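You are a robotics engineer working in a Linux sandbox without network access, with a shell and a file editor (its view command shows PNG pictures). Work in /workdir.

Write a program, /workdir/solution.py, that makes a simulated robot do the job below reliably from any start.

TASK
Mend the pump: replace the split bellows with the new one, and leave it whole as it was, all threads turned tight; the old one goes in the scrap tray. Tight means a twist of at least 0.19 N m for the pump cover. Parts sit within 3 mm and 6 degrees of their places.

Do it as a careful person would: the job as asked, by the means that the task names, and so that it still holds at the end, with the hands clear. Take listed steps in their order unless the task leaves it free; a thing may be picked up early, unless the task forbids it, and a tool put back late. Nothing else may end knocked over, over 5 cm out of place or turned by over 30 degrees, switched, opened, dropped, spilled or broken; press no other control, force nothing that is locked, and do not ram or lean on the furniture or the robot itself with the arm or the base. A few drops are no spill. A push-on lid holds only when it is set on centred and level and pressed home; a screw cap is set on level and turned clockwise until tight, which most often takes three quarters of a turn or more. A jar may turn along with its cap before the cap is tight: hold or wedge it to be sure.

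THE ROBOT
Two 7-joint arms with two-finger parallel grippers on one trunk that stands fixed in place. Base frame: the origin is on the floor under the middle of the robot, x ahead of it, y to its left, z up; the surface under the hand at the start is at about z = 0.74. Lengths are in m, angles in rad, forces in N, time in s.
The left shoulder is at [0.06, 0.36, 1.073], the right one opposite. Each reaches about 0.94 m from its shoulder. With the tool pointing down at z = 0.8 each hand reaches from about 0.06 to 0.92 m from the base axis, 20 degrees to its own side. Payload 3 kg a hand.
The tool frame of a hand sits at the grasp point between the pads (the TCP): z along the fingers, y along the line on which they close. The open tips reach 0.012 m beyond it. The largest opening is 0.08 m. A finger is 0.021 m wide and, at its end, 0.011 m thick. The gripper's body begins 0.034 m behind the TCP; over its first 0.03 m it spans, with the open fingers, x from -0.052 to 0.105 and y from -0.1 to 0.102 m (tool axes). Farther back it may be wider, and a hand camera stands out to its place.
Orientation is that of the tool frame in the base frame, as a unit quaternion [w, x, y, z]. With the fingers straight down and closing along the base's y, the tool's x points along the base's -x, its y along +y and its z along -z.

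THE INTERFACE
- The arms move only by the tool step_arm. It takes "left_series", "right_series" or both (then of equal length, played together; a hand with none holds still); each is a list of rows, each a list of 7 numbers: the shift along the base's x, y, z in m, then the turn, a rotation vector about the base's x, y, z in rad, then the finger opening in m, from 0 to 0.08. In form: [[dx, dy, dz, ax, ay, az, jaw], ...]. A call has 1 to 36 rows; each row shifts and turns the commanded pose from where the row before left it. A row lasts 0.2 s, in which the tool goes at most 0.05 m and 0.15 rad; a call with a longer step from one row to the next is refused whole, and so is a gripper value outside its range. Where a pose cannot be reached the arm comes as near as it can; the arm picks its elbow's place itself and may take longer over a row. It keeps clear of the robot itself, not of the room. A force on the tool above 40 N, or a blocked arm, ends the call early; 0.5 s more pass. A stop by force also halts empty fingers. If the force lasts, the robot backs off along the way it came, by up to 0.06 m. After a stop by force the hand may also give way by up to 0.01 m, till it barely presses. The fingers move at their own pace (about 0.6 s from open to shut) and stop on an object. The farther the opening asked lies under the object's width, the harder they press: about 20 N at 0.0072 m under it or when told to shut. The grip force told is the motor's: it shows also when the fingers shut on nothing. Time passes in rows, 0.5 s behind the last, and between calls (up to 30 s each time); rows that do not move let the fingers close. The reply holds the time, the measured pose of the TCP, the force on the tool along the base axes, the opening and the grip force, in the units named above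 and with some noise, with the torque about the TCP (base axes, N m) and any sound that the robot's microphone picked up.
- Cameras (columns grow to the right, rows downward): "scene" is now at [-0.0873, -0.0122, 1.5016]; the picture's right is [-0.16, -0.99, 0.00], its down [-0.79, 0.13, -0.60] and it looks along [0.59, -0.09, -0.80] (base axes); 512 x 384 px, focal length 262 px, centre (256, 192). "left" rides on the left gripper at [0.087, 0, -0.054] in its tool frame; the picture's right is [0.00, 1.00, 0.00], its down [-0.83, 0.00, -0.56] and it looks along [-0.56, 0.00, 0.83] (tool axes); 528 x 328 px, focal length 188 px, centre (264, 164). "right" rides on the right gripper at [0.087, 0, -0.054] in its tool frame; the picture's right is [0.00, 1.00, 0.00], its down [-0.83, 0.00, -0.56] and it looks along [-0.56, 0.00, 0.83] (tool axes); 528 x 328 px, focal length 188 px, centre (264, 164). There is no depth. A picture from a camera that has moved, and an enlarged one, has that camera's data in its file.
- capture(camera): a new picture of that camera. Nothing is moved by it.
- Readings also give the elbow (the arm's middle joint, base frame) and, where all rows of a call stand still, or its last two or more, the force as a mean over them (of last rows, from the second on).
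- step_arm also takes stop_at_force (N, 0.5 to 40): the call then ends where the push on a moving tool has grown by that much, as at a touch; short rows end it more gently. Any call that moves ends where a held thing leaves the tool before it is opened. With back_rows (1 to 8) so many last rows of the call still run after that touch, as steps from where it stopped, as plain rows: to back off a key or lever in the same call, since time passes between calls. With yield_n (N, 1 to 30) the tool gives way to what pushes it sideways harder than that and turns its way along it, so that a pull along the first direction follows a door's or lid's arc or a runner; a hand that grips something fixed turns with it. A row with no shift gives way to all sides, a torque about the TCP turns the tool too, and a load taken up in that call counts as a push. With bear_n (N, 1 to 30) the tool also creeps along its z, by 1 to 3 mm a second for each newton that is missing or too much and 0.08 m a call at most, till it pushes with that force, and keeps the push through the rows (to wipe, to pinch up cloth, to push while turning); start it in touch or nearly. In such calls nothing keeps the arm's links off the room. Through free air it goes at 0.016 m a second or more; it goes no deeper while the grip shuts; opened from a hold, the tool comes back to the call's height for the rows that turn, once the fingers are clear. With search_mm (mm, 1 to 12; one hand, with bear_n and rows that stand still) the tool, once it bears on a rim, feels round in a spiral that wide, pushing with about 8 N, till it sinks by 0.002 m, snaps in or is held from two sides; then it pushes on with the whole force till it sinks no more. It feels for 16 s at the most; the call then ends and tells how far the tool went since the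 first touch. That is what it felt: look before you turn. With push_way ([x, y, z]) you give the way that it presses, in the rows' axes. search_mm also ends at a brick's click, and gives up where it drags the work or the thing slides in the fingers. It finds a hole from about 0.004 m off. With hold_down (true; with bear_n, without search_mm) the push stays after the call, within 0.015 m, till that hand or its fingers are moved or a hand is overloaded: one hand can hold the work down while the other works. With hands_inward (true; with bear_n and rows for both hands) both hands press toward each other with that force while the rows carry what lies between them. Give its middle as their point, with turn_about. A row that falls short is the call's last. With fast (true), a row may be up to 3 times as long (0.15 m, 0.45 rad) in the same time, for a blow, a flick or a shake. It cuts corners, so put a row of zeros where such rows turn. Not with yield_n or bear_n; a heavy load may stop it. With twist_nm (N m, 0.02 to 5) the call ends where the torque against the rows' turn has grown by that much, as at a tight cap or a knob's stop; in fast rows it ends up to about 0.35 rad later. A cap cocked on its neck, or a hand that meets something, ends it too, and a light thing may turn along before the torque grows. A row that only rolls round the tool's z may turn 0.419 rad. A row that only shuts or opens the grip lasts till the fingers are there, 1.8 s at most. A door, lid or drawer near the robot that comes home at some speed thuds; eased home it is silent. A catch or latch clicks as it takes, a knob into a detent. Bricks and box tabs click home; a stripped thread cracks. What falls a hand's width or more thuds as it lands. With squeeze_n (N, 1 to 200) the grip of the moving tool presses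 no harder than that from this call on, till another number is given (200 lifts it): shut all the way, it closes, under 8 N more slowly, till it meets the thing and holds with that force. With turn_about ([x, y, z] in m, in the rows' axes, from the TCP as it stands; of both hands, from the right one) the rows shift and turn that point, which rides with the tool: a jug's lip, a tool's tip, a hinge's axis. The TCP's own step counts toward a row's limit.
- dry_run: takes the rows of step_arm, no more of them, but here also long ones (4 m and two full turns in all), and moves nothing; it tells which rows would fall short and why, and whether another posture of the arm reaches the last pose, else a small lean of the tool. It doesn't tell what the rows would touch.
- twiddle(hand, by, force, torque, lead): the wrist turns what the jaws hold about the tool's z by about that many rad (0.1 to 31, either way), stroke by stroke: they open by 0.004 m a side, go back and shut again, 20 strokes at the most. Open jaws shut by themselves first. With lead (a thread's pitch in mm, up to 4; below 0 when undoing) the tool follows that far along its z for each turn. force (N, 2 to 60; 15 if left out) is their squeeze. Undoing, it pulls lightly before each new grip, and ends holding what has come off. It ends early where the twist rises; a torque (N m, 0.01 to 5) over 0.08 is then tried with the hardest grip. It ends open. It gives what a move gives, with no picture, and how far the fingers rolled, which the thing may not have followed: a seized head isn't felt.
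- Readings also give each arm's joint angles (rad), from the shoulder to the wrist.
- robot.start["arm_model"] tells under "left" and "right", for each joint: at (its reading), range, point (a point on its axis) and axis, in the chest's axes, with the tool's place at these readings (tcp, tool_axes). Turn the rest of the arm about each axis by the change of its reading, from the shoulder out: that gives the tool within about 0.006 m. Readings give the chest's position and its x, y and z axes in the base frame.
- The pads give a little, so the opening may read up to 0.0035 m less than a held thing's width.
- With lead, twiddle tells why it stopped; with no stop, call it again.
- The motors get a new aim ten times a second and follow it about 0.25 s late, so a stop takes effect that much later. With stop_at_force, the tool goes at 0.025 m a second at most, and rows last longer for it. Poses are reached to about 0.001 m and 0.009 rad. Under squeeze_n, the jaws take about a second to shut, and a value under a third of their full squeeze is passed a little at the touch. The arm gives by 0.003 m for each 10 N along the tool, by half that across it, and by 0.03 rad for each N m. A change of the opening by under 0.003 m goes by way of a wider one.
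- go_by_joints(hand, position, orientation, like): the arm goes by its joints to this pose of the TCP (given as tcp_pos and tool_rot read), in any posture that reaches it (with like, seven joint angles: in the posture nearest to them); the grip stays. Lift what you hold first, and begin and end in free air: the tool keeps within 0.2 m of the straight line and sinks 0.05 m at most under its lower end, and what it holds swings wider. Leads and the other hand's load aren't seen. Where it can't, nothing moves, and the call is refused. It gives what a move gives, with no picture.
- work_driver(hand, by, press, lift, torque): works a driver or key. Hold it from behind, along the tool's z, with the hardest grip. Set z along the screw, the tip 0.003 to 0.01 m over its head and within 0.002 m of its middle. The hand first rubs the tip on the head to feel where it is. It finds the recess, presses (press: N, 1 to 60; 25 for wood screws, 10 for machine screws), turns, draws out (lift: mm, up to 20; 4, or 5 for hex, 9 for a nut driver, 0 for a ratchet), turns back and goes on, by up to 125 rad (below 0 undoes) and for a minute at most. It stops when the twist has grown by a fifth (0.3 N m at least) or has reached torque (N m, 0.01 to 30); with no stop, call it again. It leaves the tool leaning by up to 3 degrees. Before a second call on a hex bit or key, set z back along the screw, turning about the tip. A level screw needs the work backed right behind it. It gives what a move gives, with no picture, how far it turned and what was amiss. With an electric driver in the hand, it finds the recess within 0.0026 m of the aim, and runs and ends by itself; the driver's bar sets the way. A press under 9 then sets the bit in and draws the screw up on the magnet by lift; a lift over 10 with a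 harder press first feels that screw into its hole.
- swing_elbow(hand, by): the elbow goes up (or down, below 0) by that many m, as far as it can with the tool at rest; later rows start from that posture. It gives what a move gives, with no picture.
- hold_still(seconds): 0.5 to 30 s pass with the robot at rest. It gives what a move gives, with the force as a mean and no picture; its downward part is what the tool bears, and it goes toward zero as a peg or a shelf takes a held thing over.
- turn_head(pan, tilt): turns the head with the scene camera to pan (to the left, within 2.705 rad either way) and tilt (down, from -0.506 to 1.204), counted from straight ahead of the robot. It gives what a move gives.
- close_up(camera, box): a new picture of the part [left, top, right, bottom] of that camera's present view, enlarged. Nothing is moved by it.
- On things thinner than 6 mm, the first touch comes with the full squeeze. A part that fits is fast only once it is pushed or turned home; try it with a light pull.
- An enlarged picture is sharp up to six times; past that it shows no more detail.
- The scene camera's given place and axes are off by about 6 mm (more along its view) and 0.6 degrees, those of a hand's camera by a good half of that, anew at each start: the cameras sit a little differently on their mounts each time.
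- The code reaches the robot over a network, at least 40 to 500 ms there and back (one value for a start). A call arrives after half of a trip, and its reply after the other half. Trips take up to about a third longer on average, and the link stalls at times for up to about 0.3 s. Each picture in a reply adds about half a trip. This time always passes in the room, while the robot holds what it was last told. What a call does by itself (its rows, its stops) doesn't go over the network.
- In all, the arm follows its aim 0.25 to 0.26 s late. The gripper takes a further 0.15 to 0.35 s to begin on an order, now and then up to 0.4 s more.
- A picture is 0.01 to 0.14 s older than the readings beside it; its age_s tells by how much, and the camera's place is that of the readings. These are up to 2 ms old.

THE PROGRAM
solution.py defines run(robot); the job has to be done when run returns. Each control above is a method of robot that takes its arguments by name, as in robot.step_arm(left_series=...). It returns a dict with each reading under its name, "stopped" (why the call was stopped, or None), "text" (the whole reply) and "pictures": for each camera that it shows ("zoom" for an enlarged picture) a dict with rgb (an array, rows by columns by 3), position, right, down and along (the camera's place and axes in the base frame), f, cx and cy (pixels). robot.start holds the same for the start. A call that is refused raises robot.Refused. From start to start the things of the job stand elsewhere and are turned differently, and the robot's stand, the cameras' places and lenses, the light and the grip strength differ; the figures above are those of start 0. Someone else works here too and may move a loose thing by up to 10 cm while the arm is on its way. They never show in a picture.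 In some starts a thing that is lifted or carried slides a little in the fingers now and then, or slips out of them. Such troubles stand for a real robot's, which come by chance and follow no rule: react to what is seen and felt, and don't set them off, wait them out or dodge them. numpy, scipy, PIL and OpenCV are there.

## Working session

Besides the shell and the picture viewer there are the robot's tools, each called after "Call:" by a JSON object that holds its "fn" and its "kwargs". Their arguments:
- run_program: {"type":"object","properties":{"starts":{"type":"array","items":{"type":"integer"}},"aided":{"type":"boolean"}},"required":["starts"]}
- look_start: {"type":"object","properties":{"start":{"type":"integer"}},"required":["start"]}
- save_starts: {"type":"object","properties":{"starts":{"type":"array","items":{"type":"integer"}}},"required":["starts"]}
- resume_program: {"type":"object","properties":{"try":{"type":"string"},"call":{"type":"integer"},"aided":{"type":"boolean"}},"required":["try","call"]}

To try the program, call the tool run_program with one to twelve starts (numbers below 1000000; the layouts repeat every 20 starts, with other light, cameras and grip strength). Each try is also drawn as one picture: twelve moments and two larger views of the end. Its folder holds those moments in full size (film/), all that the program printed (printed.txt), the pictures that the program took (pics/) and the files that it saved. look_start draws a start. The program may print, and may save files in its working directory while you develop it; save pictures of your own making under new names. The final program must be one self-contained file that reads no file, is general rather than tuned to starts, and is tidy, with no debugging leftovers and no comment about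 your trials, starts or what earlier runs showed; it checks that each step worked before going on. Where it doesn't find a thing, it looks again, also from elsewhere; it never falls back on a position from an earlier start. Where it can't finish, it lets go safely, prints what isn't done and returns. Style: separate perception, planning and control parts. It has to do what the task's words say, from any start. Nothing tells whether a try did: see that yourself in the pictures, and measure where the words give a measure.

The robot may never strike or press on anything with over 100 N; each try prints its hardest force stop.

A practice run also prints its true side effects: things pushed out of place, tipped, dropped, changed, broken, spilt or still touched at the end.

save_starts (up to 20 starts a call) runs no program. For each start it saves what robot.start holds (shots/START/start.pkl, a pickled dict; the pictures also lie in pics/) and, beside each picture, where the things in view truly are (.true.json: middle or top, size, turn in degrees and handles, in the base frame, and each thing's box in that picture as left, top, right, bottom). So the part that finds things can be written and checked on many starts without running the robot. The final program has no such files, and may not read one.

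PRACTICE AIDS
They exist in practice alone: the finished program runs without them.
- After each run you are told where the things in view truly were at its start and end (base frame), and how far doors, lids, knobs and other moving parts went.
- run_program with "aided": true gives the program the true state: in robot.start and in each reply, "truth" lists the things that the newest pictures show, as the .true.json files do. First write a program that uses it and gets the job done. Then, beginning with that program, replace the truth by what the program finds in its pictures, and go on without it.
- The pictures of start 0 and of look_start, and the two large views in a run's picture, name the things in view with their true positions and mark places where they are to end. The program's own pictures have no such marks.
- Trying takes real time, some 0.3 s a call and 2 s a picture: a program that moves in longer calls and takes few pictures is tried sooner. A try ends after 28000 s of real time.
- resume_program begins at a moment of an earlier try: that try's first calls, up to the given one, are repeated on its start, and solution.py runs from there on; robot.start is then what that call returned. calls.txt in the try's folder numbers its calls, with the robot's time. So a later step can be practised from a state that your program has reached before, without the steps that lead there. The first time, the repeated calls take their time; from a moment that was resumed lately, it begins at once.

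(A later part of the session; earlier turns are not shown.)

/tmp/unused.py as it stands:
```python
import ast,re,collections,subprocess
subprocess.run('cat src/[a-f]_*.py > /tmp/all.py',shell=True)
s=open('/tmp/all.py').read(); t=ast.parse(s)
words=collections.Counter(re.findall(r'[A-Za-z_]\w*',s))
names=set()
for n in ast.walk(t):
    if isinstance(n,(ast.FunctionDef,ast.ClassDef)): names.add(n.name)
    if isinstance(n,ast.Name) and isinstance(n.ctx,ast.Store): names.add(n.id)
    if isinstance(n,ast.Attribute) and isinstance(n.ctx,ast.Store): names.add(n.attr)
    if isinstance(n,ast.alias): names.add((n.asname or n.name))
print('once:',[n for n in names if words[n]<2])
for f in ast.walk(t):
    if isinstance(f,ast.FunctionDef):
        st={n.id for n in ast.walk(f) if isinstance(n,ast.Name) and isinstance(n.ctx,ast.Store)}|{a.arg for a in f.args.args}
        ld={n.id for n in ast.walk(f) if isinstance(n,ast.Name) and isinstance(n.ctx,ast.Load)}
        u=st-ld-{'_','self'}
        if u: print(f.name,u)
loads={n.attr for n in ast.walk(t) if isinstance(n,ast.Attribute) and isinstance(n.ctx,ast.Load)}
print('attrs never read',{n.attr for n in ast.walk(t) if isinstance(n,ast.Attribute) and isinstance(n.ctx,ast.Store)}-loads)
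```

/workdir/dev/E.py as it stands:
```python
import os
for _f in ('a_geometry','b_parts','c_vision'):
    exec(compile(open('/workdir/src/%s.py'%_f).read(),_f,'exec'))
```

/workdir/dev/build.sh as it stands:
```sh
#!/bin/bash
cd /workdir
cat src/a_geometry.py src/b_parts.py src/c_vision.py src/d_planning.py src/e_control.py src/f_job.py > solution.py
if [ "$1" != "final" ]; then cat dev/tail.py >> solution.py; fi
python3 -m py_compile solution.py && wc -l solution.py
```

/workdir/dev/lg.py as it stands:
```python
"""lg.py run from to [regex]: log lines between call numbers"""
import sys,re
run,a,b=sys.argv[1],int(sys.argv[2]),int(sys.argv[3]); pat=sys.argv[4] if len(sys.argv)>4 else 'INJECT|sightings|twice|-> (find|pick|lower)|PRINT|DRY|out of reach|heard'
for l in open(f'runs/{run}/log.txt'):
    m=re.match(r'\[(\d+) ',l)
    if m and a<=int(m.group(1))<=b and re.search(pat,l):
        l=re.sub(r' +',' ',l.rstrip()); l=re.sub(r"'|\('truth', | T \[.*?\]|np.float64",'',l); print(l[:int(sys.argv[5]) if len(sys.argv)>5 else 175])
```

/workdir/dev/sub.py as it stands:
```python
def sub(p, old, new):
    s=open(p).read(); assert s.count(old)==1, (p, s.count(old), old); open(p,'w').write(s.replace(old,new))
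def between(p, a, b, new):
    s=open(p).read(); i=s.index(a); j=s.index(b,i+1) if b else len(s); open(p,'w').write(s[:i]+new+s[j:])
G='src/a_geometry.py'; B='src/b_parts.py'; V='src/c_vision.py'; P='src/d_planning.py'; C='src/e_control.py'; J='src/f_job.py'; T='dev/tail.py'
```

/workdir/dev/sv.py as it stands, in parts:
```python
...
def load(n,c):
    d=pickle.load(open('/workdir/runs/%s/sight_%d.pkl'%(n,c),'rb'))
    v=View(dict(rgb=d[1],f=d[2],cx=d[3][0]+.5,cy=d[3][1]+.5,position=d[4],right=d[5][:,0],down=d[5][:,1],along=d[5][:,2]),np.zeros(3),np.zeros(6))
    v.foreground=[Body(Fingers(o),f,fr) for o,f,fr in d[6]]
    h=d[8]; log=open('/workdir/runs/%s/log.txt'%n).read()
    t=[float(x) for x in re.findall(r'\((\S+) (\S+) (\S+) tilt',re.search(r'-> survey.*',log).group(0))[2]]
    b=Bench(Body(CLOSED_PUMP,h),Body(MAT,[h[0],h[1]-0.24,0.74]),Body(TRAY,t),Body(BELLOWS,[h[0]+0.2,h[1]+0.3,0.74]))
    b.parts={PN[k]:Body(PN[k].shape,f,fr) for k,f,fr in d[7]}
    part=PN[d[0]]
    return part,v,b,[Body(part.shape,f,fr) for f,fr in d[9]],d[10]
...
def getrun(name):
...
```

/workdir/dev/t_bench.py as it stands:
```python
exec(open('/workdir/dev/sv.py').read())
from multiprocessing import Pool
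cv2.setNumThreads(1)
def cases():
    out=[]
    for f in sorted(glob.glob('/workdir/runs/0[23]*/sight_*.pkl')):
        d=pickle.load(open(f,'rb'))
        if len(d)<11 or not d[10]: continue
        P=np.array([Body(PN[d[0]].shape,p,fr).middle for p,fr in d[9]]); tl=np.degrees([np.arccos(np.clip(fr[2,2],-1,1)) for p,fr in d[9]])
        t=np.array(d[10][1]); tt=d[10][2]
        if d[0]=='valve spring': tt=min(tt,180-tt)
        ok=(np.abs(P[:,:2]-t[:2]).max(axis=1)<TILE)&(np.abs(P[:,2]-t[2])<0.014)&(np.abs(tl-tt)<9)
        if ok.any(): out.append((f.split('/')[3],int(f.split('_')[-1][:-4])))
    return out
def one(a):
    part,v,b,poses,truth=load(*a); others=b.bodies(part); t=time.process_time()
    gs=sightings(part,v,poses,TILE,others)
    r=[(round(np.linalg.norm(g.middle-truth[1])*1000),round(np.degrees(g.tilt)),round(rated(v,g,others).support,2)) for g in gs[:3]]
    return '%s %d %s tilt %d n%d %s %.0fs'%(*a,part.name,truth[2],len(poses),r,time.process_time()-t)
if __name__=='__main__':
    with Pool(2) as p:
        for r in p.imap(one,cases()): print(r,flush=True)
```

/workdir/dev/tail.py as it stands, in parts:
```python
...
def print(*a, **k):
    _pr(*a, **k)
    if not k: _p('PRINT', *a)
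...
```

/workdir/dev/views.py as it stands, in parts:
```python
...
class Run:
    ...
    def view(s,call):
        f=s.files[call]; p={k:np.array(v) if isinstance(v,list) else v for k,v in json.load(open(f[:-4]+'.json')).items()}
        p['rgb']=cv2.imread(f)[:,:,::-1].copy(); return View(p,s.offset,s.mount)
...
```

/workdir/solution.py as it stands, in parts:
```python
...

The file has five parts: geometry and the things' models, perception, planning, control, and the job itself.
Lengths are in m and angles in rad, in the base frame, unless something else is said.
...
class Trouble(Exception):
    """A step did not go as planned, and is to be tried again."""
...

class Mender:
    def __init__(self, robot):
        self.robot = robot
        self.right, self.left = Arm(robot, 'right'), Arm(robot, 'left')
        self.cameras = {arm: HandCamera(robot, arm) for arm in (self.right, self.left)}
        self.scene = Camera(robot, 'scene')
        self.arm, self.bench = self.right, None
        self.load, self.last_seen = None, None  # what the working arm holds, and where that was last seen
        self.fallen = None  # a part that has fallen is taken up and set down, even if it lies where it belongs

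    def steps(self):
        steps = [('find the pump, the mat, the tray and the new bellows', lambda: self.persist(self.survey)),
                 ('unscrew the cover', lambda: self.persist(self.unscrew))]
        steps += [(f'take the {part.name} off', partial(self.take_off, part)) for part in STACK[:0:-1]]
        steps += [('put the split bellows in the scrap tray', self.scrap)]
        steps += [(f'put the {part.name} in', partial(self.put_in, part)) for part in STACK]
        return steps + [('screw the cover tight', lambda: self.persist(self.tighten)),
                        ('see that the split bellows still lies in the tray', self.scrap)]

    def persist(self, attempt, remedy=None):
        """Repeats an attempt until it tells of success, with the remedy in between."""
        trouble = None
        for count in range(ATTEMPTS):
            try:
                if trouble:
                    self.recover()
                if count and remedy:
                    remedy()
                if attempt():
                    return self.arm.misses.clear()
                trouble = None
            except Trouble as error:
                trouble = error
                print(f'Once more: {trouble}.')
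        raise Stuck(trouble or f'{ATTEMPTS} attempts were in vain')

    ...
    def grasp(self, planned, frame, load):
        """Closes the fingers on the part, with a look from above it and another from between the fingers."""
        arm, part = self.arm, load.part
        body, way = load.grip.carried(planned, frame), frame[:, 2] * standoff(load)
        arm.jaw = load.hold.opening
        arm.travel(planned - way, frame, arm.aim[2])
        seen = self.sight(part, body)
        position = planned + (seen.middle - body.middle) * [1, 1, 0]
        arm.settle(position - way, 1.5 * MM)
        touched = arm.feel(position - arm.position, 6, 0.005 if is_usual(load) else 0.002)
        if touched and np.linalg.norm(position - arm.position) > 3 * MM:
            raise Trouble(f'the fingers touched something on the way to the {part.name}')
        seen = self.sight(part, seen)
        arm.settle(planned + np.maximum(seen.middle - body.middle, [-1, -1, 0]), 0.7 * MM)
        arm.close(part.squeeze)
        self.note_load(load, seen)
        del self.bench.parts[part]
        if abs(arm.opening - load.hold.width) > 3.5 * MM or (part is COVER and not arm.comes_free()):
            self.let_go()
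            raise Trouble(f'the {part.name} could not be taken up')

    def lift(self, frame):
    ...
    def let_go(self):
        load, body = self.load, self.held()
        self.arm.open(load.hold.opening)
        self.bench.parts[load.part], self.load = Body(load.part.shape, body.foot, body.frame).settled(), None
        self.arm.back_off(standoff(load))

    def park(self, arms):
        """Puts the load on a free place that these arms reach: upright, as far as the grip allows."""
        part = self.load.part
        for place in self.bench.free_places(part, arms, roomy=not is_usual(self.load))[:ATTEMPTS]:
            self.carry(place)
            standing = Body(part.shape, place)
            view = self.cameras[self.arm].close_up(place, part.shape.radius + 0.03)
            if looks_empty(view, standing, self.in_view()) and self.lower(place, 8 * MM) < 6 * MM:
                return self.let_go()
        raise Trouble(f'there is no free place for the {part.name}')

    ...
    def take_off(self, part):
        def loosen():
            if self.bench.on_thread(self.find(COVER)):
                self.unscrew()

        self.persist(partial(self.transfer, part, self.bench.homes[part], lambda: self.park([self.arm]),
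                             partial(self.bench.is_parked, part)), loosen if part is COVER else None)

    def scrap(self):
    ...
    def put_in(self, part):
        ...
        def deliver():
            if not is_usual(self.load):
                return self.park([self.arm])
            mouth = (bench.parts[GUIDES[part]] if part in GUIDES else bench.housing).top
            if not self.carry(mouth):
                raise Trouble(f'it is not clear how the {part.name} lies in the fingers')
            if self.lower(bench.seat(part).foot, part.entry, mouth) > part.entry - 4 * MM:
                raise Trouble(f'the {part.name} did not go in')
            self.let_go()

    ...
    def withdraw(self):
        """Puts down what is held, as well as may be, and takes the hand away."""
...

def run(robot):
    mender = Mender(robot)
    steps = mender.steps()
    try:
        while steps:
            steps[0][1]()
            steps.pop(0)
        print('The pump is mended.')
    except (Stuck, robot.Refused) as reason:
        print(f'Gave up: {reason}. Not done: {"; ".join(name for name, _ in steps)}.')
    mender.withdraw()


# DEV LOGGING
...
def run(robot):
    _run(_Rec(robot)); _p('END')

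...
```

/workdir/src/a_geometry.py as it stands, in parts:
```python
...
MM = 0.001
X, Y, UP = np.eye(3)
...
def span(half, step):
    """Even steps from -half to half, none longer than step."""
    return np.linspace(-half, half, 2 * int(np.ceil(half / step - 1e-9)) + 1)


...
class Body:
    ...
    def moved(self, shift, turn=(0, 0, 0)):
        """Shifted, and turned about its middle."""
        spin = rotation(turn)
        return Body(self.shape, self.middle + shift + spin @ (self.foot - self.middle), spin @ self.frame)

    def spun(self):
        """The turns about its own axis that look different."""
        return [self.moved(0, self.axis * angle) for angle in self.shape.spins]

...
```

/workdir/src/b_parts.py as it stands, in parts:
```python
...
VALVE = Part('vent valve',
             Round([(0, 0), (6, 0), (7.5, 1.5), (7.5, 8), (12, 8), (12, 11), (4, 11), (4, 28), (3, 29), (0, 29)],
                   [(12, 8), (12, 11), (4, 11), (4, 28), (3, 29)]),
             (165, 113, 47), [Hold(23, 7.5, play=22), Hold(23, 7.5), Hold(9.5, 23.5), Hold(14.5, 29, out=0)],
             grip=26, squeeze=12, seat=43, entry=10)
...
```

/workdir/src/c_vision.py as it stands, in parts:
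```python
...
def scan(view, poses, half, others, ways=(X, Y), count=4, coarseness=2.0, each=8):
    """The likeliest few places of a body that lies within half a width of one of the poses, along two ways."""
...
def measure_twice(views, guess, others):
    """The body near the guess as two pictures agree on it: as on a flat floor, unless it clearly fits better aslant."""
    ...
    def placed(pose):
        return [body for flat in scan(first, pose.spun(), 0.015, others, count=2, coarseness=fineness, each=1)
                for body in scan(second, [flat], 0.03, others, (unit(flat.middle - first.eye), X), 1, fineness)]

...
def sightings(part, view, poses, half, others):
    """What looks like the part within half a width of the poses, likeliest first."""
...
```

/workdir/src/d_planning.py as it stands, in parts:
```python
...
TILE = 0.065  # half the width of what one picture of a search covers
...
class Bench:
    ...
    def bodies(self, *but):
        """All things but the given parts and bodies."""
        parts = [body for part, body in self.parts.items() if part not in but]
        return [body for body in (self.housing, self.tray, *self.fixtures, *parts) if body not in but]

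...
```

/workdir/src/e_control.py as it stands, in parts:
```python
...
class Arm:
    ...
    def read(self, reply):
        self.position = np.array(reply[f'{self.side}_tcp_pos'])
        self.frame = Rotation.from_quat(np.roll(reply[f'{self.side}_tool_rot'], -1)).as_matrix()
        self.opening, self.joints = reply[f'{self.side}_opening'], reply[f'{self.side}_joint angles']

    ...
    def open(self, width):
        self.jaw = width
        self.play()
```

View /workdir/m1.png

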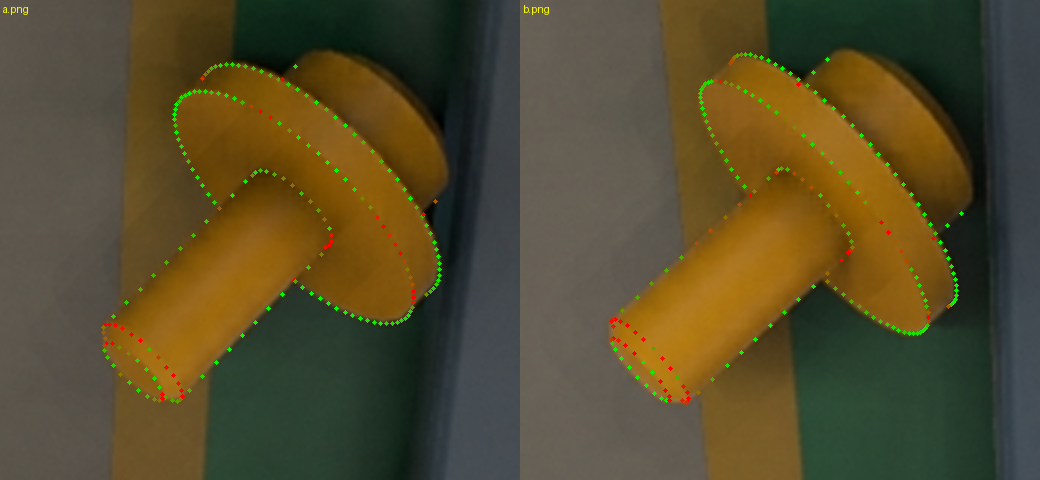

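```bash
cd /workdir; cat > /tmp/p.py <<'E'
exec(open('dev/sub.py').read())
sub(B,"[(12, 8), (12, 11), (4, 11), (4, 28), (3, 29)]),\n","[(7.5, 1.5), (12, 8), (12, 11), (4, 11), (4, 28), (3, 29)]),\n")
sub(V,'''        return [body for flat in scan(first, pose.spun(), 0.015, others, count=2, coarseness=fineness, each=1)
''','''        poses = [body for turn in span(0.3 * np.sin(pose.tilt), 0.15) for body in pose.moved(0, turn * UP).spun()]
        return [body for flat in scan(first, poses, 0.015, others, count=2, coarseness=fineness, each=1)
''')
E
python3 /tmp/p.py; python3 -c "
exec(open('/workdir/dev/E.py').read()); print(span(0,0.15),span(1e-17,0.15),span(0.001,0.15),span(0.3,0.15))"
cat > /tmp/d4.py <<'E'
exec(open('/workdir/dev/sv.py').read())
for name,sc,cs in (('041_start16',365,(367,369)),('040_start17',139,(141,143)),('040_start16',124,(126,128))):
    part,v,b,poses,truth=load(name,sc); others=b.bodies(part); r=getrun(name); vs=[r.view(c) for c in cs]
    for g in sightings(part,v,poses,TILE,others)[:2]:
        t=time.process_time(); f=measure_twice(vs,g,others)
        print(name,round(np.degrees(g.tilt)),round(f.support,2),np.round((f.body.middle-truth[1])*1000,1),round(np.degrees(f.body.tilt)),truth[2],'%.1fs'%(time.process_time()-t))
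E
python3 /tmp/d4.py;  python3 dev/t_bench.py > /tmp/bench3.txt; grep "vent valve" /tmp/bench2.txt; echo; grep "vent valve" /tmp/bench3.txt
```

```text
[0.] [-1.e-17] [-0.001  0.     0.001] [-0.3  -0.15  0.    0.15  0.3 ]
041_start16 57 0.7 [-0.  -0.5  0.5] 56 56 7.5s
041_start16 83 0.0 [-66.6   1.8 -14.5] 83 56 0.8s
040_start17 89 0.59 [-1.5  1.3  0.4] 93 90 7.2s
040_start17 91 0.65 [0.4 1.5 0.1] 96 90 7.2s
040_start16 92 0.46 [-0.6  1.4 -0.2] 104 100 7.2s
040_start16 87 0.52 [ 0.1 -0.6 -0.3] 82 100 7.7s
029_start3 207 vent valve tilt 115 n80 [(5, 115, 0.63)] 9s
029_start3 373 vent valve tilt 0 n80 [(11, 176, 0.84), (2, 1, 0.83)] 8s
029_start3 431 vent valve tilt 0 n293 [(1, 1, 0.86)] 11s
030_start3 165 vent valve tilt 115 n80 [(5, 115, 0.65)] 6s
030_start3 223 vent valve tilt 115 n80 [(4, 115, 0.72)] 5s
037_start11 376 vent valve tilt 55 n80 [(3, 56, 0.57)] 7s

029_start3 207 vent valve tilt 115 n80 [] 7s
029_start3 373 vent valve tilt 0 n80 [(2, 1, 0.83), (8, 173, 0.59)] 8s
029_start3 431 vent valve tilt 0 n293 [(1, 1, 0.86)] 16s
030_start3 165 vent valve tilt 115 n80 [(4, 115, 0.58)] 7s
030_start3 223 vent valve tilt 115 n80 [(3, 115, 0.66)] 7s
037_start11 376 vent valve tilt 55 n80 [(3, 56, 0.57)] 7s
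```

```bash
cd /workdir; cat > /tmp/d5.py <<'E'
exec(open('/workdir/dev/t_bench.py').read().replace("0[23]*","0[234]*").split("if __name__")[0])
base=[(12, 8), (12, 11), (4, 11), (4, 28), (3, 29)]
variants={'none':base,'7.5':[(7.5,1.5)]+base,'6.7':[(6.7,0.7)]+base,'7.5-3':[(7.5,1.5)]+base[:-1],'7.5-4':[(7.5,1.5)]+base[:3]+[(3.6,28.6)]}
def job(a):
    k,c=a; VALVE.shape.rings=np.array(variants[k])*MM
    return k+' '+one(c)
cs=[c for c in cases() if pickle.load(open('/workdir/runs/%s/sight_%d.pkl'%c,'rb'))[0]=='vent valve']
with Pool(2) as p:
    for r in p.imap(job,[(k,c) for c in cs for k in variants]): print(r.replace('vent valve ',''),flush=True)
E
python3 /tmp/d5.py
```

```text
none 029_start3 207 tilt 115 n80 [(5, 115, 0.63)] 6s
7.5 029_start3 207 tilt 115 n80 [] 7s
6.7 029_start3 207 tilt 115 n80 [(4, 115, 0.57)] 7s
7.5-3 029_start3 207 tilt 115 n80 [] 7s
7.5-4 029_start3 207 tilt 115 n80 [] 7s
none 029_start3 373 tilt 0 n80 [(11, 176, 0.84), (2, 1, 0.83)] 7s
7.5 029_start3 373 tilt 0 n80 [(2, 1, 0.83), (8, 173, 0.59)] 7s
6.7 029_start3 373 tilt 0 n80 [(2, 1, 0.83), (10, 176, 0.68)] 7s
7.5-3 029_start3 373 tilt 0 n80 [(2, 1, 0.82), (2, 41, 0.63), (8, 173, 0.59)] 7s
7.5-4 029_start3 373 tilt 0 n80 [(2, 3, 0.84), (2, 41, 0.62), (8, 173, 0.59)] 6s
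none 029_start3 431 tilt 0 n293 [(1, 1, 0.86)] 12s
7.5 029_start3 431 tilt 0 n293 [(1, 1, 0.86)] 14s
6.7 029_start3 431 tilt 0 n293 [(1, 1, 0.86)] 12s
7.5-3 029_start3 431 tilt 0 n293 [(1, 0, 0.85), (6, 162, 0.59)] 11s
7.5-4 029_start3 431 tilt 0 n293 [(2, 1, 0.85), (5, 160, 0.55)] 11s
none 030_start3 165 tilt 115 n80 [(5, 115, 0.65)] 7s
7.5 030_start3 165 tilt 115 n80 [(4, 115, 0.58)] 6s
6.7 030_start3 165 tilt 115 n80 [(5, 115, 0.58)] 7s
7.5-3 030_start3 165 tilt 115 n80 [(2, 114, 0.56)] 7s
7.5-4 030_start3 165 tilt 115 n80 [(4, 115, 0.6)] 7s
none 030_start3 223 tilt 115 n80 [(4, 115, 0.72)] 6s
7.5 030_start3 223 tilt 115 n80 [(3, 115, 0.66)] 7s
6.7 030_start3 223 tilt 115 n80 [(4, 115, 0.65)] 7s
7.5-3 030_start3 223 tilt 115 n80 [(3, 114, 0.64)] 7s
7.5-4 030_start3 223 tilt 115 n80 [(4, 115, 0.68)] 7s
none 037_start11 376 tilt 55 n80 [(3, 56, 0.57)] 7s
7.5 037_start11 376 tilt 55 n80 [(3, 56, 0.57)] 7s
6.7 037_start11 376 tilt 55 n80 [(4, 56, 0.59)] 8s
7.5-3 037_start11 376 tilt 55 n80 [(5, 56, 0.6)] 6s
7.5-4 037_start11 376 tilt 55 n80 [(5, 55, 0.62)] 7s
none 040_start15 291 tilt 0 n80 [(11, 178, 0.81), (1, 1, 0.72)] 6s
7.5 040_start15 291 tilt 0 n80 [(1, 1, 0.72), (8, 175, 0.64)] 6s
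6.7 040_start15 291 tilt 0 n80 [(1, 1, 0.72), (10, 178, 0.66)] 6s
7.5-3 040_start15 291 tilt 0 n80 [(1, 0, 0.8), (8, 175, 0.64)] 6s
7.5-4 040_start15 291 tilt 0 n80 [(1, 2, 0.79), (8, 174, 0.64)] 6s
none 041_start16 365 tilt 56 n80 [(1, 94, 0.51)] 7s
7.5 041_start16 365 tilt 56 n80 [(0, 57, 0.53), (68, 83, 0.47), (3, 103, 0.46)] 7s
6.7 041_start16 365 tilt 56 n80 [(1, 57, 0.54), (0, 94, 0.47), (55, 83, 0.45)] 7s
7.5-3 041_start16 365 tilt 56 n80 [(0, 57, 0.56)] 7s
7.5-4 041_start16 365 tilt 56 n80 [(0, 57, 0.57), (61, 83, 0.46), (55, 83, 0.46)] 7s
none 041_start16 433 tilt 56 n293 [(41, 83, 0.51), (3, 94, 0.5)] 15s
7.5 041_start16 433 tilt 56 n293 [(1, 57, 0.52), (35, 84, 0.48), (3, 94, 0.45)] 16s
6.7 041_start16 433 tilt 56 n293 [(0, 56, 0.53), (7, 104, 0.47), (1, 94, 0.46)] 17s
7.5-3 041_start16 433 tilt 56 n293 [(2, 57, 0.57)] 15s
7.5-4 041_start16 433 tilt 56 n293 [(2, 57, 0.58)] 15s
none 041_start17 381 tilt 0 n80 [(12, 177, 0.82), (1, 1, 0.71)] 5s
7.5 041_start17 381 tilt 0 n80 [(1, 1, 0.71), (9, 173, 0.65)] 6s
6.7 041_start17 381 tilt 0 n80 [(1, 1, 0.71), (11, 179, 0.66)] 6s
7.5-3 041_start17 381 tilt 0 n80 [(2, 0, 0.79), (9, 173, 0.65)] 6s
7.5-4 041_start17 381 tilt 0 n80 [(2, 2, 0.79), (9, 173, 0.64)] 6s
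none 041_start17 405 tilt 0 n80 [(11, 177, 0.75), (2, 0, 0.7)] 6s
7.5 041_start17 405 tilt 0 n80 [(2, 0, 0.7), (10, 175, 0.61)] 6s
6.7 041_start17 405 tilt 0 n80 [(2, 0, 0.7), (10, 178, 0.6)] 6s
7.5-3 041_start17 405 tilt 0 n80 [(2, 0, 0.76), (10, 175, 0.61)] 6s
7.5-4 041_start17 405 tilt 0 n80 [(2, 1, 0.77), (10, 176, 0.6)] 6s
none 041_start18 254 tilt 0 n80 [(11, 178, 0.79), (1, 0, 0.69)] 6s
7.5 041_start18 254 tilt 0 n80 [(1, 0, 0.69), (9, 176, 0.65)] 6s
6.7 041_start18 254 tilt 0 n80 [(1, 0, 0.69), (10, 179, 0.64)] 6s
7.5-3 041_start18 254 tilt 0 n80 [(1, 1, 0.75), (9, 176, 0.65)] 6s
7.5-4 041_start18 254 tilt 0 n80 [(1, 1, 0.75), (9, 176, 0.64)] 6s
```

```bash
cd /workdir; sed -i 's/\[(7.5, 1.5), (12, 8), (12, 11), (4, 11), (4, 28), (3, 29)\]),/[(6.7, 0.7), (12, 8), (12, 11), (4, 11), (4, 28), (3, 29)]),/' src/b_parts.py; grep -n -A3 "^VALVE" src/b_parts.py; dev/build.sh; cat dev/odd.py
```

```text
53:VALVE = Part('vent valve',
54-             Round([(0, 0), (6, 0), (7.5, 1.5), (7.5, 8), (12, 8), (12, 11), (4, 11), (4, 28), (3, 29), (0, 29)],
55-                   [(6.7, 0.7), (12, 8), (12, 11), (4, 11), (4, 28), (3, 29)]),
56-             (165, 113, 47), [Hold(23, 7.5, play=22), Hold(23, 7.5), Hold(9.5, 23.5), Hold(14.5, 29, out=0)],
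1732 solution.py
import re,sys,glob,numpy as np
for d in sorted(sum((glob.glob('runs/'+p+'*') for p in sys.argv[1:] if not p.startswith('-')),[]),key=lambda s:(s.split('_')[0],int(re.search(r'start(\d+)',s).group(1)))):
    L=open(d+'/log.txt').read().split('\n'); out=[]; step=''
    for l in L:
        m=re.search(r'\] (TAKE_OFF|PUT_IN|SCRAP|UNSCREW|TIGHTEN)(.*) (left|right)$',l)
        if m: step=m.group(1)[0]+m.group(2)
        odd=False
        m=re.search(r'(measure|measure_held) .*sup (\S+) (d|slide) \[(.*?)\]',l)
        if m and '[5 ' not in l and '[10 ' not in l:
            v=np.array(m.group(4).split(),float)
            odd=float(m.group(2))<0.5 or np.abs(v).max()>(2 if m.group(3)=='slide' else 4.5) and not('button' in step and -13<v[2]<0 and np.abs(v[:2]).max()<3)
        if re.search('PRINT|SEARCH|heard|left the|False|out of reach|force on the tool (is|above)|NOTE',l): odd=True
        if odd: out.append('   %s: %s'%(step,re.sub(r' +',' ',re.sub(r'F \[.*?\] T \[.*?\]','',l))[:150]))
    print(d[5:],L[-2]); print('\n'.join(out[:(60 if '-a' in sys.argv else 9)]))
```

Call:
{"fn": "run_program", "kwargs": {"starts": [19,22,5], "aided": true}}

```text
start 19: the program ran to its end; ended at 556 s after 386 calls; force stops 0; side effects: none; picture: runs/042_start19/film.png
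truly, at the start (base frame, m): new bellows middle [0.589, -0.109, 0.763], turned -94.0 degrees; pump button middle [0.43, -0.17, 0.818], turned -90.0 degrees; pump cover middle [0.43, -0.17, 0.814], turned -90.0 degrees; scrap tray top [0.474, 0.042, 0.744], turned -176.0 degrees; scrap tray middle [0.474, 0.042, 0.755], turned -176.0 degrees; leaflet middle [0.784, -0.049, 0.873], turned -99.0 degrees; pump lid housing middle [0.42, -0.17, 0.779], turned -90.0 degrees
truly, at the end (base frame, m): new bellows middle [0.429, -0.168, 0.778], turned -95.0 degrees; pump button middle [0.429, -0.168, 0.818], turned -89.0 degrees; pump cover middle [0.429, -0.169, 0.814], turned -23.0 degrees; split bellows middle [0.474, 0.042, 0.767], turned -89.0 degrees; scrap tray top [0.474, 0.042, 0.744], turned -176.0 degrees; spare stopper middle [0.4, -0.7, 0.755], turned 90.0 degrees; pump lid housing middle [0.419, -0.169, 0.779], turned -89.0 degrees
truly, parts that move: cream spares box left inner wall turns from 90 (shut) to 0 (open) degrees: 0 at the start, 0 to 0 on the way, 0 at the end; cream spares box left wall top turns from 90 (shut) to 0 (open) degrees: 0 at the start, 0 to 0 on the way, 0 at the end; cream spares box left back ear turns from 90 (shut) to 0 (open) degrees: 0 at the start, 0 to 0 on the way, 0 at the end; cream spares box left outer wall turns from 90 (shut) to 0 (open) degrees: -0 at the start, -0 to -0 on the way, -0 at the end; cream spares box left lid wing turns from 90 (shut) to 0 (open) degrees: 0 at the start, 0 to 0 on the way, 0 at the end; cream spares box left front ear turns from 90 (shut) to 0 (open) degrees: -0 at the start, -0 to -0 on the way, -0 at the end
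The pump is mended.

start 22: the program ran to its end; ended at 743 s after 462 calls; force stops 0; side effects: none; picture: runs/042_start22/film.png
truly, at the start (base frame, m): new bellows middle [0.584, 0.165, 0.763], turned 28.0 degrees; pump button middle [0.43, -0.07, 0.818], turned -90.0 degrees; pump cover middle [0.43, -0.07, 0.814], turned -90.0 degrees; scrap tray top [0.427, 0.122, 0.744], turned -82.0 degrees; leaflet middle [0.774, -0.003, 0.873], turned -93.0 degrees; scrap tray middle [0.427, 0.122, 0.755], turned -82.0 degrees; pump lid housing middle [0.42, -0.07, 0.779], turned -90.0 degrees
truly, at the end (base frame, m): new bellows middle [0.43, -0.069, 0.778], turned 28.0 degrees; pump button middle [0.429, -0.07, 0.818], turned -90.0 degrees; pump cover middle [0.429, -0.07, 0.814], turned -22.0 degrees; split bellows middle [0.428, 0.123, 0.767], turned -89.0 degrees; scrap tray top [0.427, 0.122, 0.744], turned -82.0 degrees; spare stopper middle [0.4, -0.6, 0.755], turned 90.0 degrees; cream spares box left inner wall middle [0.407, -0.722, 0.741], turned to 0.0 degrees (shut 90.0, open 0.0); cream spares box left wall top middle [0.407, -0.754, 0.741], turned to 0.0 degrees (shut 90.0, open 0.0); cream spares box left outer wall middle [0.407, -0.787, 0.741], turned to -0.0 degrees (shut 90.0, open 0.0); cream spares box left back ear middle [0.489, -0.797, 0.741], turned to 0.0 degrees (shut 90.0, open 0.0); cream spares box left front ear middle [0.324, -0.797, 0.741], turned to -0.0 degrees (shut 90.0, open 0.0)
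truly, parts that move: cream spares box left inner wall turns from 90 (shut) to 0 (open) degrees: 0 at the start, 0 to 0 on the way, 0 at the end; cream spares box left outer wall turns from 90 (shut) to 0 (open) degrees: -0 at the start, -0 to -0 on the way, -0 at the end; cream spares box left back ear turns from 90 (shut) to 0 (open) degrees: 0 at the start, 0 to 0 on the way, 0 at the end; cream spares box left wall top turns from 90 (shut) to 0 (open) degrees: 0 at the start, 0 to 0 on the way, 0 at the end; cream spares box left front ear turns from 90 (shut) to 0 (open) degrees: -0 at the start, -0 to -0 on the way, -0 at the end; cream spares box left lid wing turns from 90 (shut) to 0 (open) degrees: 0 at the start, 0 to 0 on the way, 0 at the end
Once more: the valve spring did not go in.
The pump is mended.

start 5: the program ran to its end; ended at 734 s after 438 calls; force stops 0; side effects: none; picture: runs/042_start5/film.png
truly, at the start (base frame, m): new bellows middle [0.781, 0.104, 0.763], turned 33.0 degrees; pump button middle [0.53, -0.12, 0.818], turned -90.0 degrees; pump cover middle [0.53, -0.12, 0.814], turned -90.0 degrees; scrap tray top [0.537, 0.073, 0.744], turned -83.0 degrees; pump lid housing middle [0.52, -0.12, 0.779], turned -90.0 degrees; scrap tray middle [0.537, 0.073, 0.755], turned -83.0 degrees; leaflet middle [0.884, -0.209, 0.873], turned -85.0 degrees; spare stopper middle [0.5, -0.65, 0.755], turned 90.0 degrees
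truly, at the end (base frame, m): new bellows middle [0.53, -0.119, 0.778], turned 32.0 degrees; pump button middle [0.529, -0.12, 0.818], turned -93.0 degrees; pump cover middle [0.53, -0.119, 0.814], turned -23.0 degrees; split bellows middle [0.536, 0.075, 0.767], turned -90.0 degrees; scrap tray top [0.537, 0.073, 0.744], turned -83.0 degrees; spare stopper middle [0.5, -0.65, 0.755], turned 90.0 degrees; cream spares box left inner wall middle [0.507, -0.772, 0.741], turned to 0.0 degrees (shut 90.0, open 0.0); cream spares box left wall top middle [0.507, -0.804, 0.741], turned to 0.0 degrees (shut 90.0, open 0.0)
truly, parts that move: cream spares box left inner wall turns from 90 (shut) to 0 (open) degrees: 0 at the start, 0 to 0 on the way, 0 at the end; cream spares box left back ear turns from 90 (shut) to 0 (open) degrees: 0 at the start, 0 to 0 on the way, 0 at the end; cream spares box left outer wall turns from 90 (shut) to 0 (open) degrees: -0 at the start, -0 to -0 on the way, -0 at the end; cream spares box left lid wing turns from 90 (shut) to 0 (open) degrees: 0 at the start, 0 to 0 on the way, 0 at the end; cream spares box left front ear turns from 90 (shut) to 0 (open) degrees: -0 at the start, -0 to -0 on the way, -0 at the end; cream spares box left wall top turns from 90 (shut) to 0 (open) degrees: 0 at the start, 0 to 0 on the way, 0 at the end
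The pump is mended.
```

```bash
cd /workdir; python3 dev/odd.py 042; N=$(grep "PRINT Once" runs/042_start22/log.txt | sed 's/\[\([0-9]*\).*/\1/'); python3 dev/lg.py 042_start22 $((N-32)) $((N+1)) "measure|-> |step|PRINT" 170; echo; for r in 036_start22 042_start22 042_start19 042_start5; do grep -A22 "TAKE_OFF vent valve" runs/$r/log.txt | grep -o "sup [0-9.]*" | head -7 | tr '\n' ' '; echo; done
```

```text
042_start5 [438 734] END
   P new bellows: [222 382] step [0.5287, -0.1189, 0.8726] op 0.0803 left hand out of reach, approached as far as the arm can: row 4 (row 4: joint 7 at its end (1 is at
   P new bellows: [226 388] measure (0.7804 0.1035 0.7409 tilt 0.1) sup 0.65 d [-4.6 -0. 0.9] 1.1s
   S: [434 723] PRINT The pump is mended.
042_start19 [386 556] END
   S: [382 548] PRINT The pump is mended.
042_start22 [462 743] END
   P valve spring: [313 510] PRINT Once more: the valve spring did not go in.
   S: [458 733] PRINT The pump is mended.
[282 463] measure_held (0.4264 -0.0689 0.8227 tilt 0.2) sup 0.63 slide [-0. 0.2 0. ] 0.4s
[289 473] step [0.4298, -0.069, 0.8183] F [-0.4, -0.3, 1.3] op 0.0075 stopped in row 5 (right hand): the force on the tool changed by as much as was asked; the commanded 
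[289 473] -> lower (gap 0.0, off, [1.2, 0.4], tilt 0, rot, [0.0, -0.0, -0.01])
[293 478] measure (0.4297 -0.0688 0.7934 tilt 0.0) sup 0.79 d [-0.1 0.2 0. ] 0.8s
[294 478] -> find ([0.4297, -0.0688, 0.8079], tilt 0, [0.43, -0.069, 0.807], 0))
[296 482] measure (0.3693 -0.2791 0.7398 tilt 0.0) sup 0.78 d [-0.4 -0.2 0. ] 0.7s
[296 482] -> find ([0.3693, -0.2791, 0.7498], tilt 0, [0.369, -0.28, 0.75], 0))
[298 485] measure (0.3700 -0.2793 0.7398 tilt 0.0) sup 0.54 d [ 0.7 -0.2 0. ] 1.2s
[301 489] measure (0.3698 -0.2795 0.7398 tilt 0.0) sup 0.52 d [-0.2 -0.2 0. ] 1.4s
[304 496] measure_held (0.3692 -0.2782 0.8384 tilt 0.1) sup 0.52 slide [-0.7 0.3 1.6] 0.7s
[304 496] -> pick (op, 0.0135, hold, 0, grip, (0.0013 -0.0000 0.0140 tilt 179.9), rot, [0.0, -0.0, -0.01])
[306 500] measure_held (0.4265 -0.0685 0.8344 tilt 0.2) sup 0.57 slide [ 0. 0.2 -0.1] 0.7s
[313 510] step [0.4323, -0.0684, 0.8345] F [-0.3, -1.0, -0.6] op 0.0135 stopped in row 6 (right hand): the force on the tool changed by as much as was asked; the commande
[313 510] -> lower (gap 16.0, off, [2.5, 0.8], tilt 0, rot, [0.0, -0.0, -0.01])
[313 510] PRINT Once more: the valve spring did not go in.

sup 0.84 sup 0.85 sup 0.76 sup 0.61 sup 0.72 sup 0.84 
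sup 0.82 sup 0.86 sup 0.80 sup 0.65 sup 0.72 sup 0.82 
sup 0.85 sup 0.88 sup 0.83 sup 0.71 sup 0.76 sup 0.82 
sup 0.85 sup 0.85 sup 0.77 sup 0.71 sup 0.75 sup 0.82 
```

```bash
cd /workdir; cat > /tmp/p.py <<'E'
exec(open('dev/sub.py').read())
sub(J,'''class Mender:
    def __init__''','''class Mender:
    """Does the job step by step, and looks after each whether it has worked."""

    def __init__''')
sub(J,'''        steps = [('find the pump, the mat, the tray and the new bellows', lambda: self.persist(self.survey)),
                 ('unscrew the cover', lambda: self.persist(self.unscrew))]
''','''        """The steps in their order, each with its name."""
        steps = [('find the pump, the mat, the tray and the new bellows', partial(self.persist, self.survey)),
                 ('unscrew the cover', partial(self.persist, self.unscrew))]
''')
sub(J,"lambda: self.persist(self.tighten))","partial(self.persist, self.tighten))")
sub(J,'''                    return self.arm.misses.clear()
''','''                    self.arm.misses.clear()
                    return
''')
sub(J,'''                return self.let_go()
        raise Trouble(f'there is no free''','''                self.let_go()
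                return
        raise Trouble(f'there is no free''')
sub(J,'''                return self.park([self.arm])
            mouth''','''                self.park([self.arm])
                return
            mouth''')
between(J,'def run(robot):',None,'''def run(robot):
    mender = Mender(robot)
    steps = mender.steps()
    undone = [name for name, _ in steps]
    try:
        for name, step in steps:
            step()
            undone.remove(name)
        print('The pump is mended.')
    except (Stuck, robot.Refused) as reason:
        print(f'Gave up: {reason}. Not done: {"; ".join(undone)}.')
    mender.withdraw()
''')
sub(G,'''The file has five parts: geometry and the things' models, perception, planning, control, and the job itself.''','''The file has five parts: geometry with the models of the things, perception, planning, control, and the job itself.''')
E
python3 /tmp/p.py; dev/build.sh final; awk 'length>120 {print FNR": "length}' solution.py; python3 /tmp/unused.py; grep -n -i "open(\|truth\|pickle\|trial\|debug\|start[0-9 ]\|earlier\|/workdir\|TODO" solution.py | grep -v "arm.open\|def open"; grep -n "print(" solution.py; tail -c 300 solution.py; grep -n -B3 -A1 "^# =====" solution.py | sed -n '1,200p' | cut -c1-60 | grep -v "=====" | head -50; cp -r src dev/src_v3; cp solution.py dev/final_v3.py
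```

```text
1659 solution.py
once: []
edges {'eye'}
attrs never read set()
1194:                print(f'Once more: {trouble}.')
1640:            print(f'The hand could not be cleared as planned: {trouble}.')
1656:        print('The pump is mended.')
1658:        print(f'Gave up: {reason}. Not done: {"; ".join(undone)}.')
done = [name for name, _ in steps]
    try:
        for name, step in steps:
            step()
            undone.remove(name)
        print('The pump is mended.')
    except (Stuck, robot.Refused) as reason:
        print(f'Gave up: {reason}. Not done: {"; ".join(undone)}.')
    mender.withdraw()
28-    """There is no way on."""
29-
30-
32-# Geometry and models
34-
--
356-BENCH_HEIGHT = 0.74  # roughly; it is measured on the pu
357-
358-
360-# Perception: the things' outlines are laid over the pic
362-
--
752-        return fit.body
753-
754-
756-# Planning
758-
--
994-            yield cost + 0.5 * lengthwise, Plan(place - 
995-
996-
998-# Control
1000-
--
1144-        self.play()
1145-
1146-
1148-# The job
1150-
```

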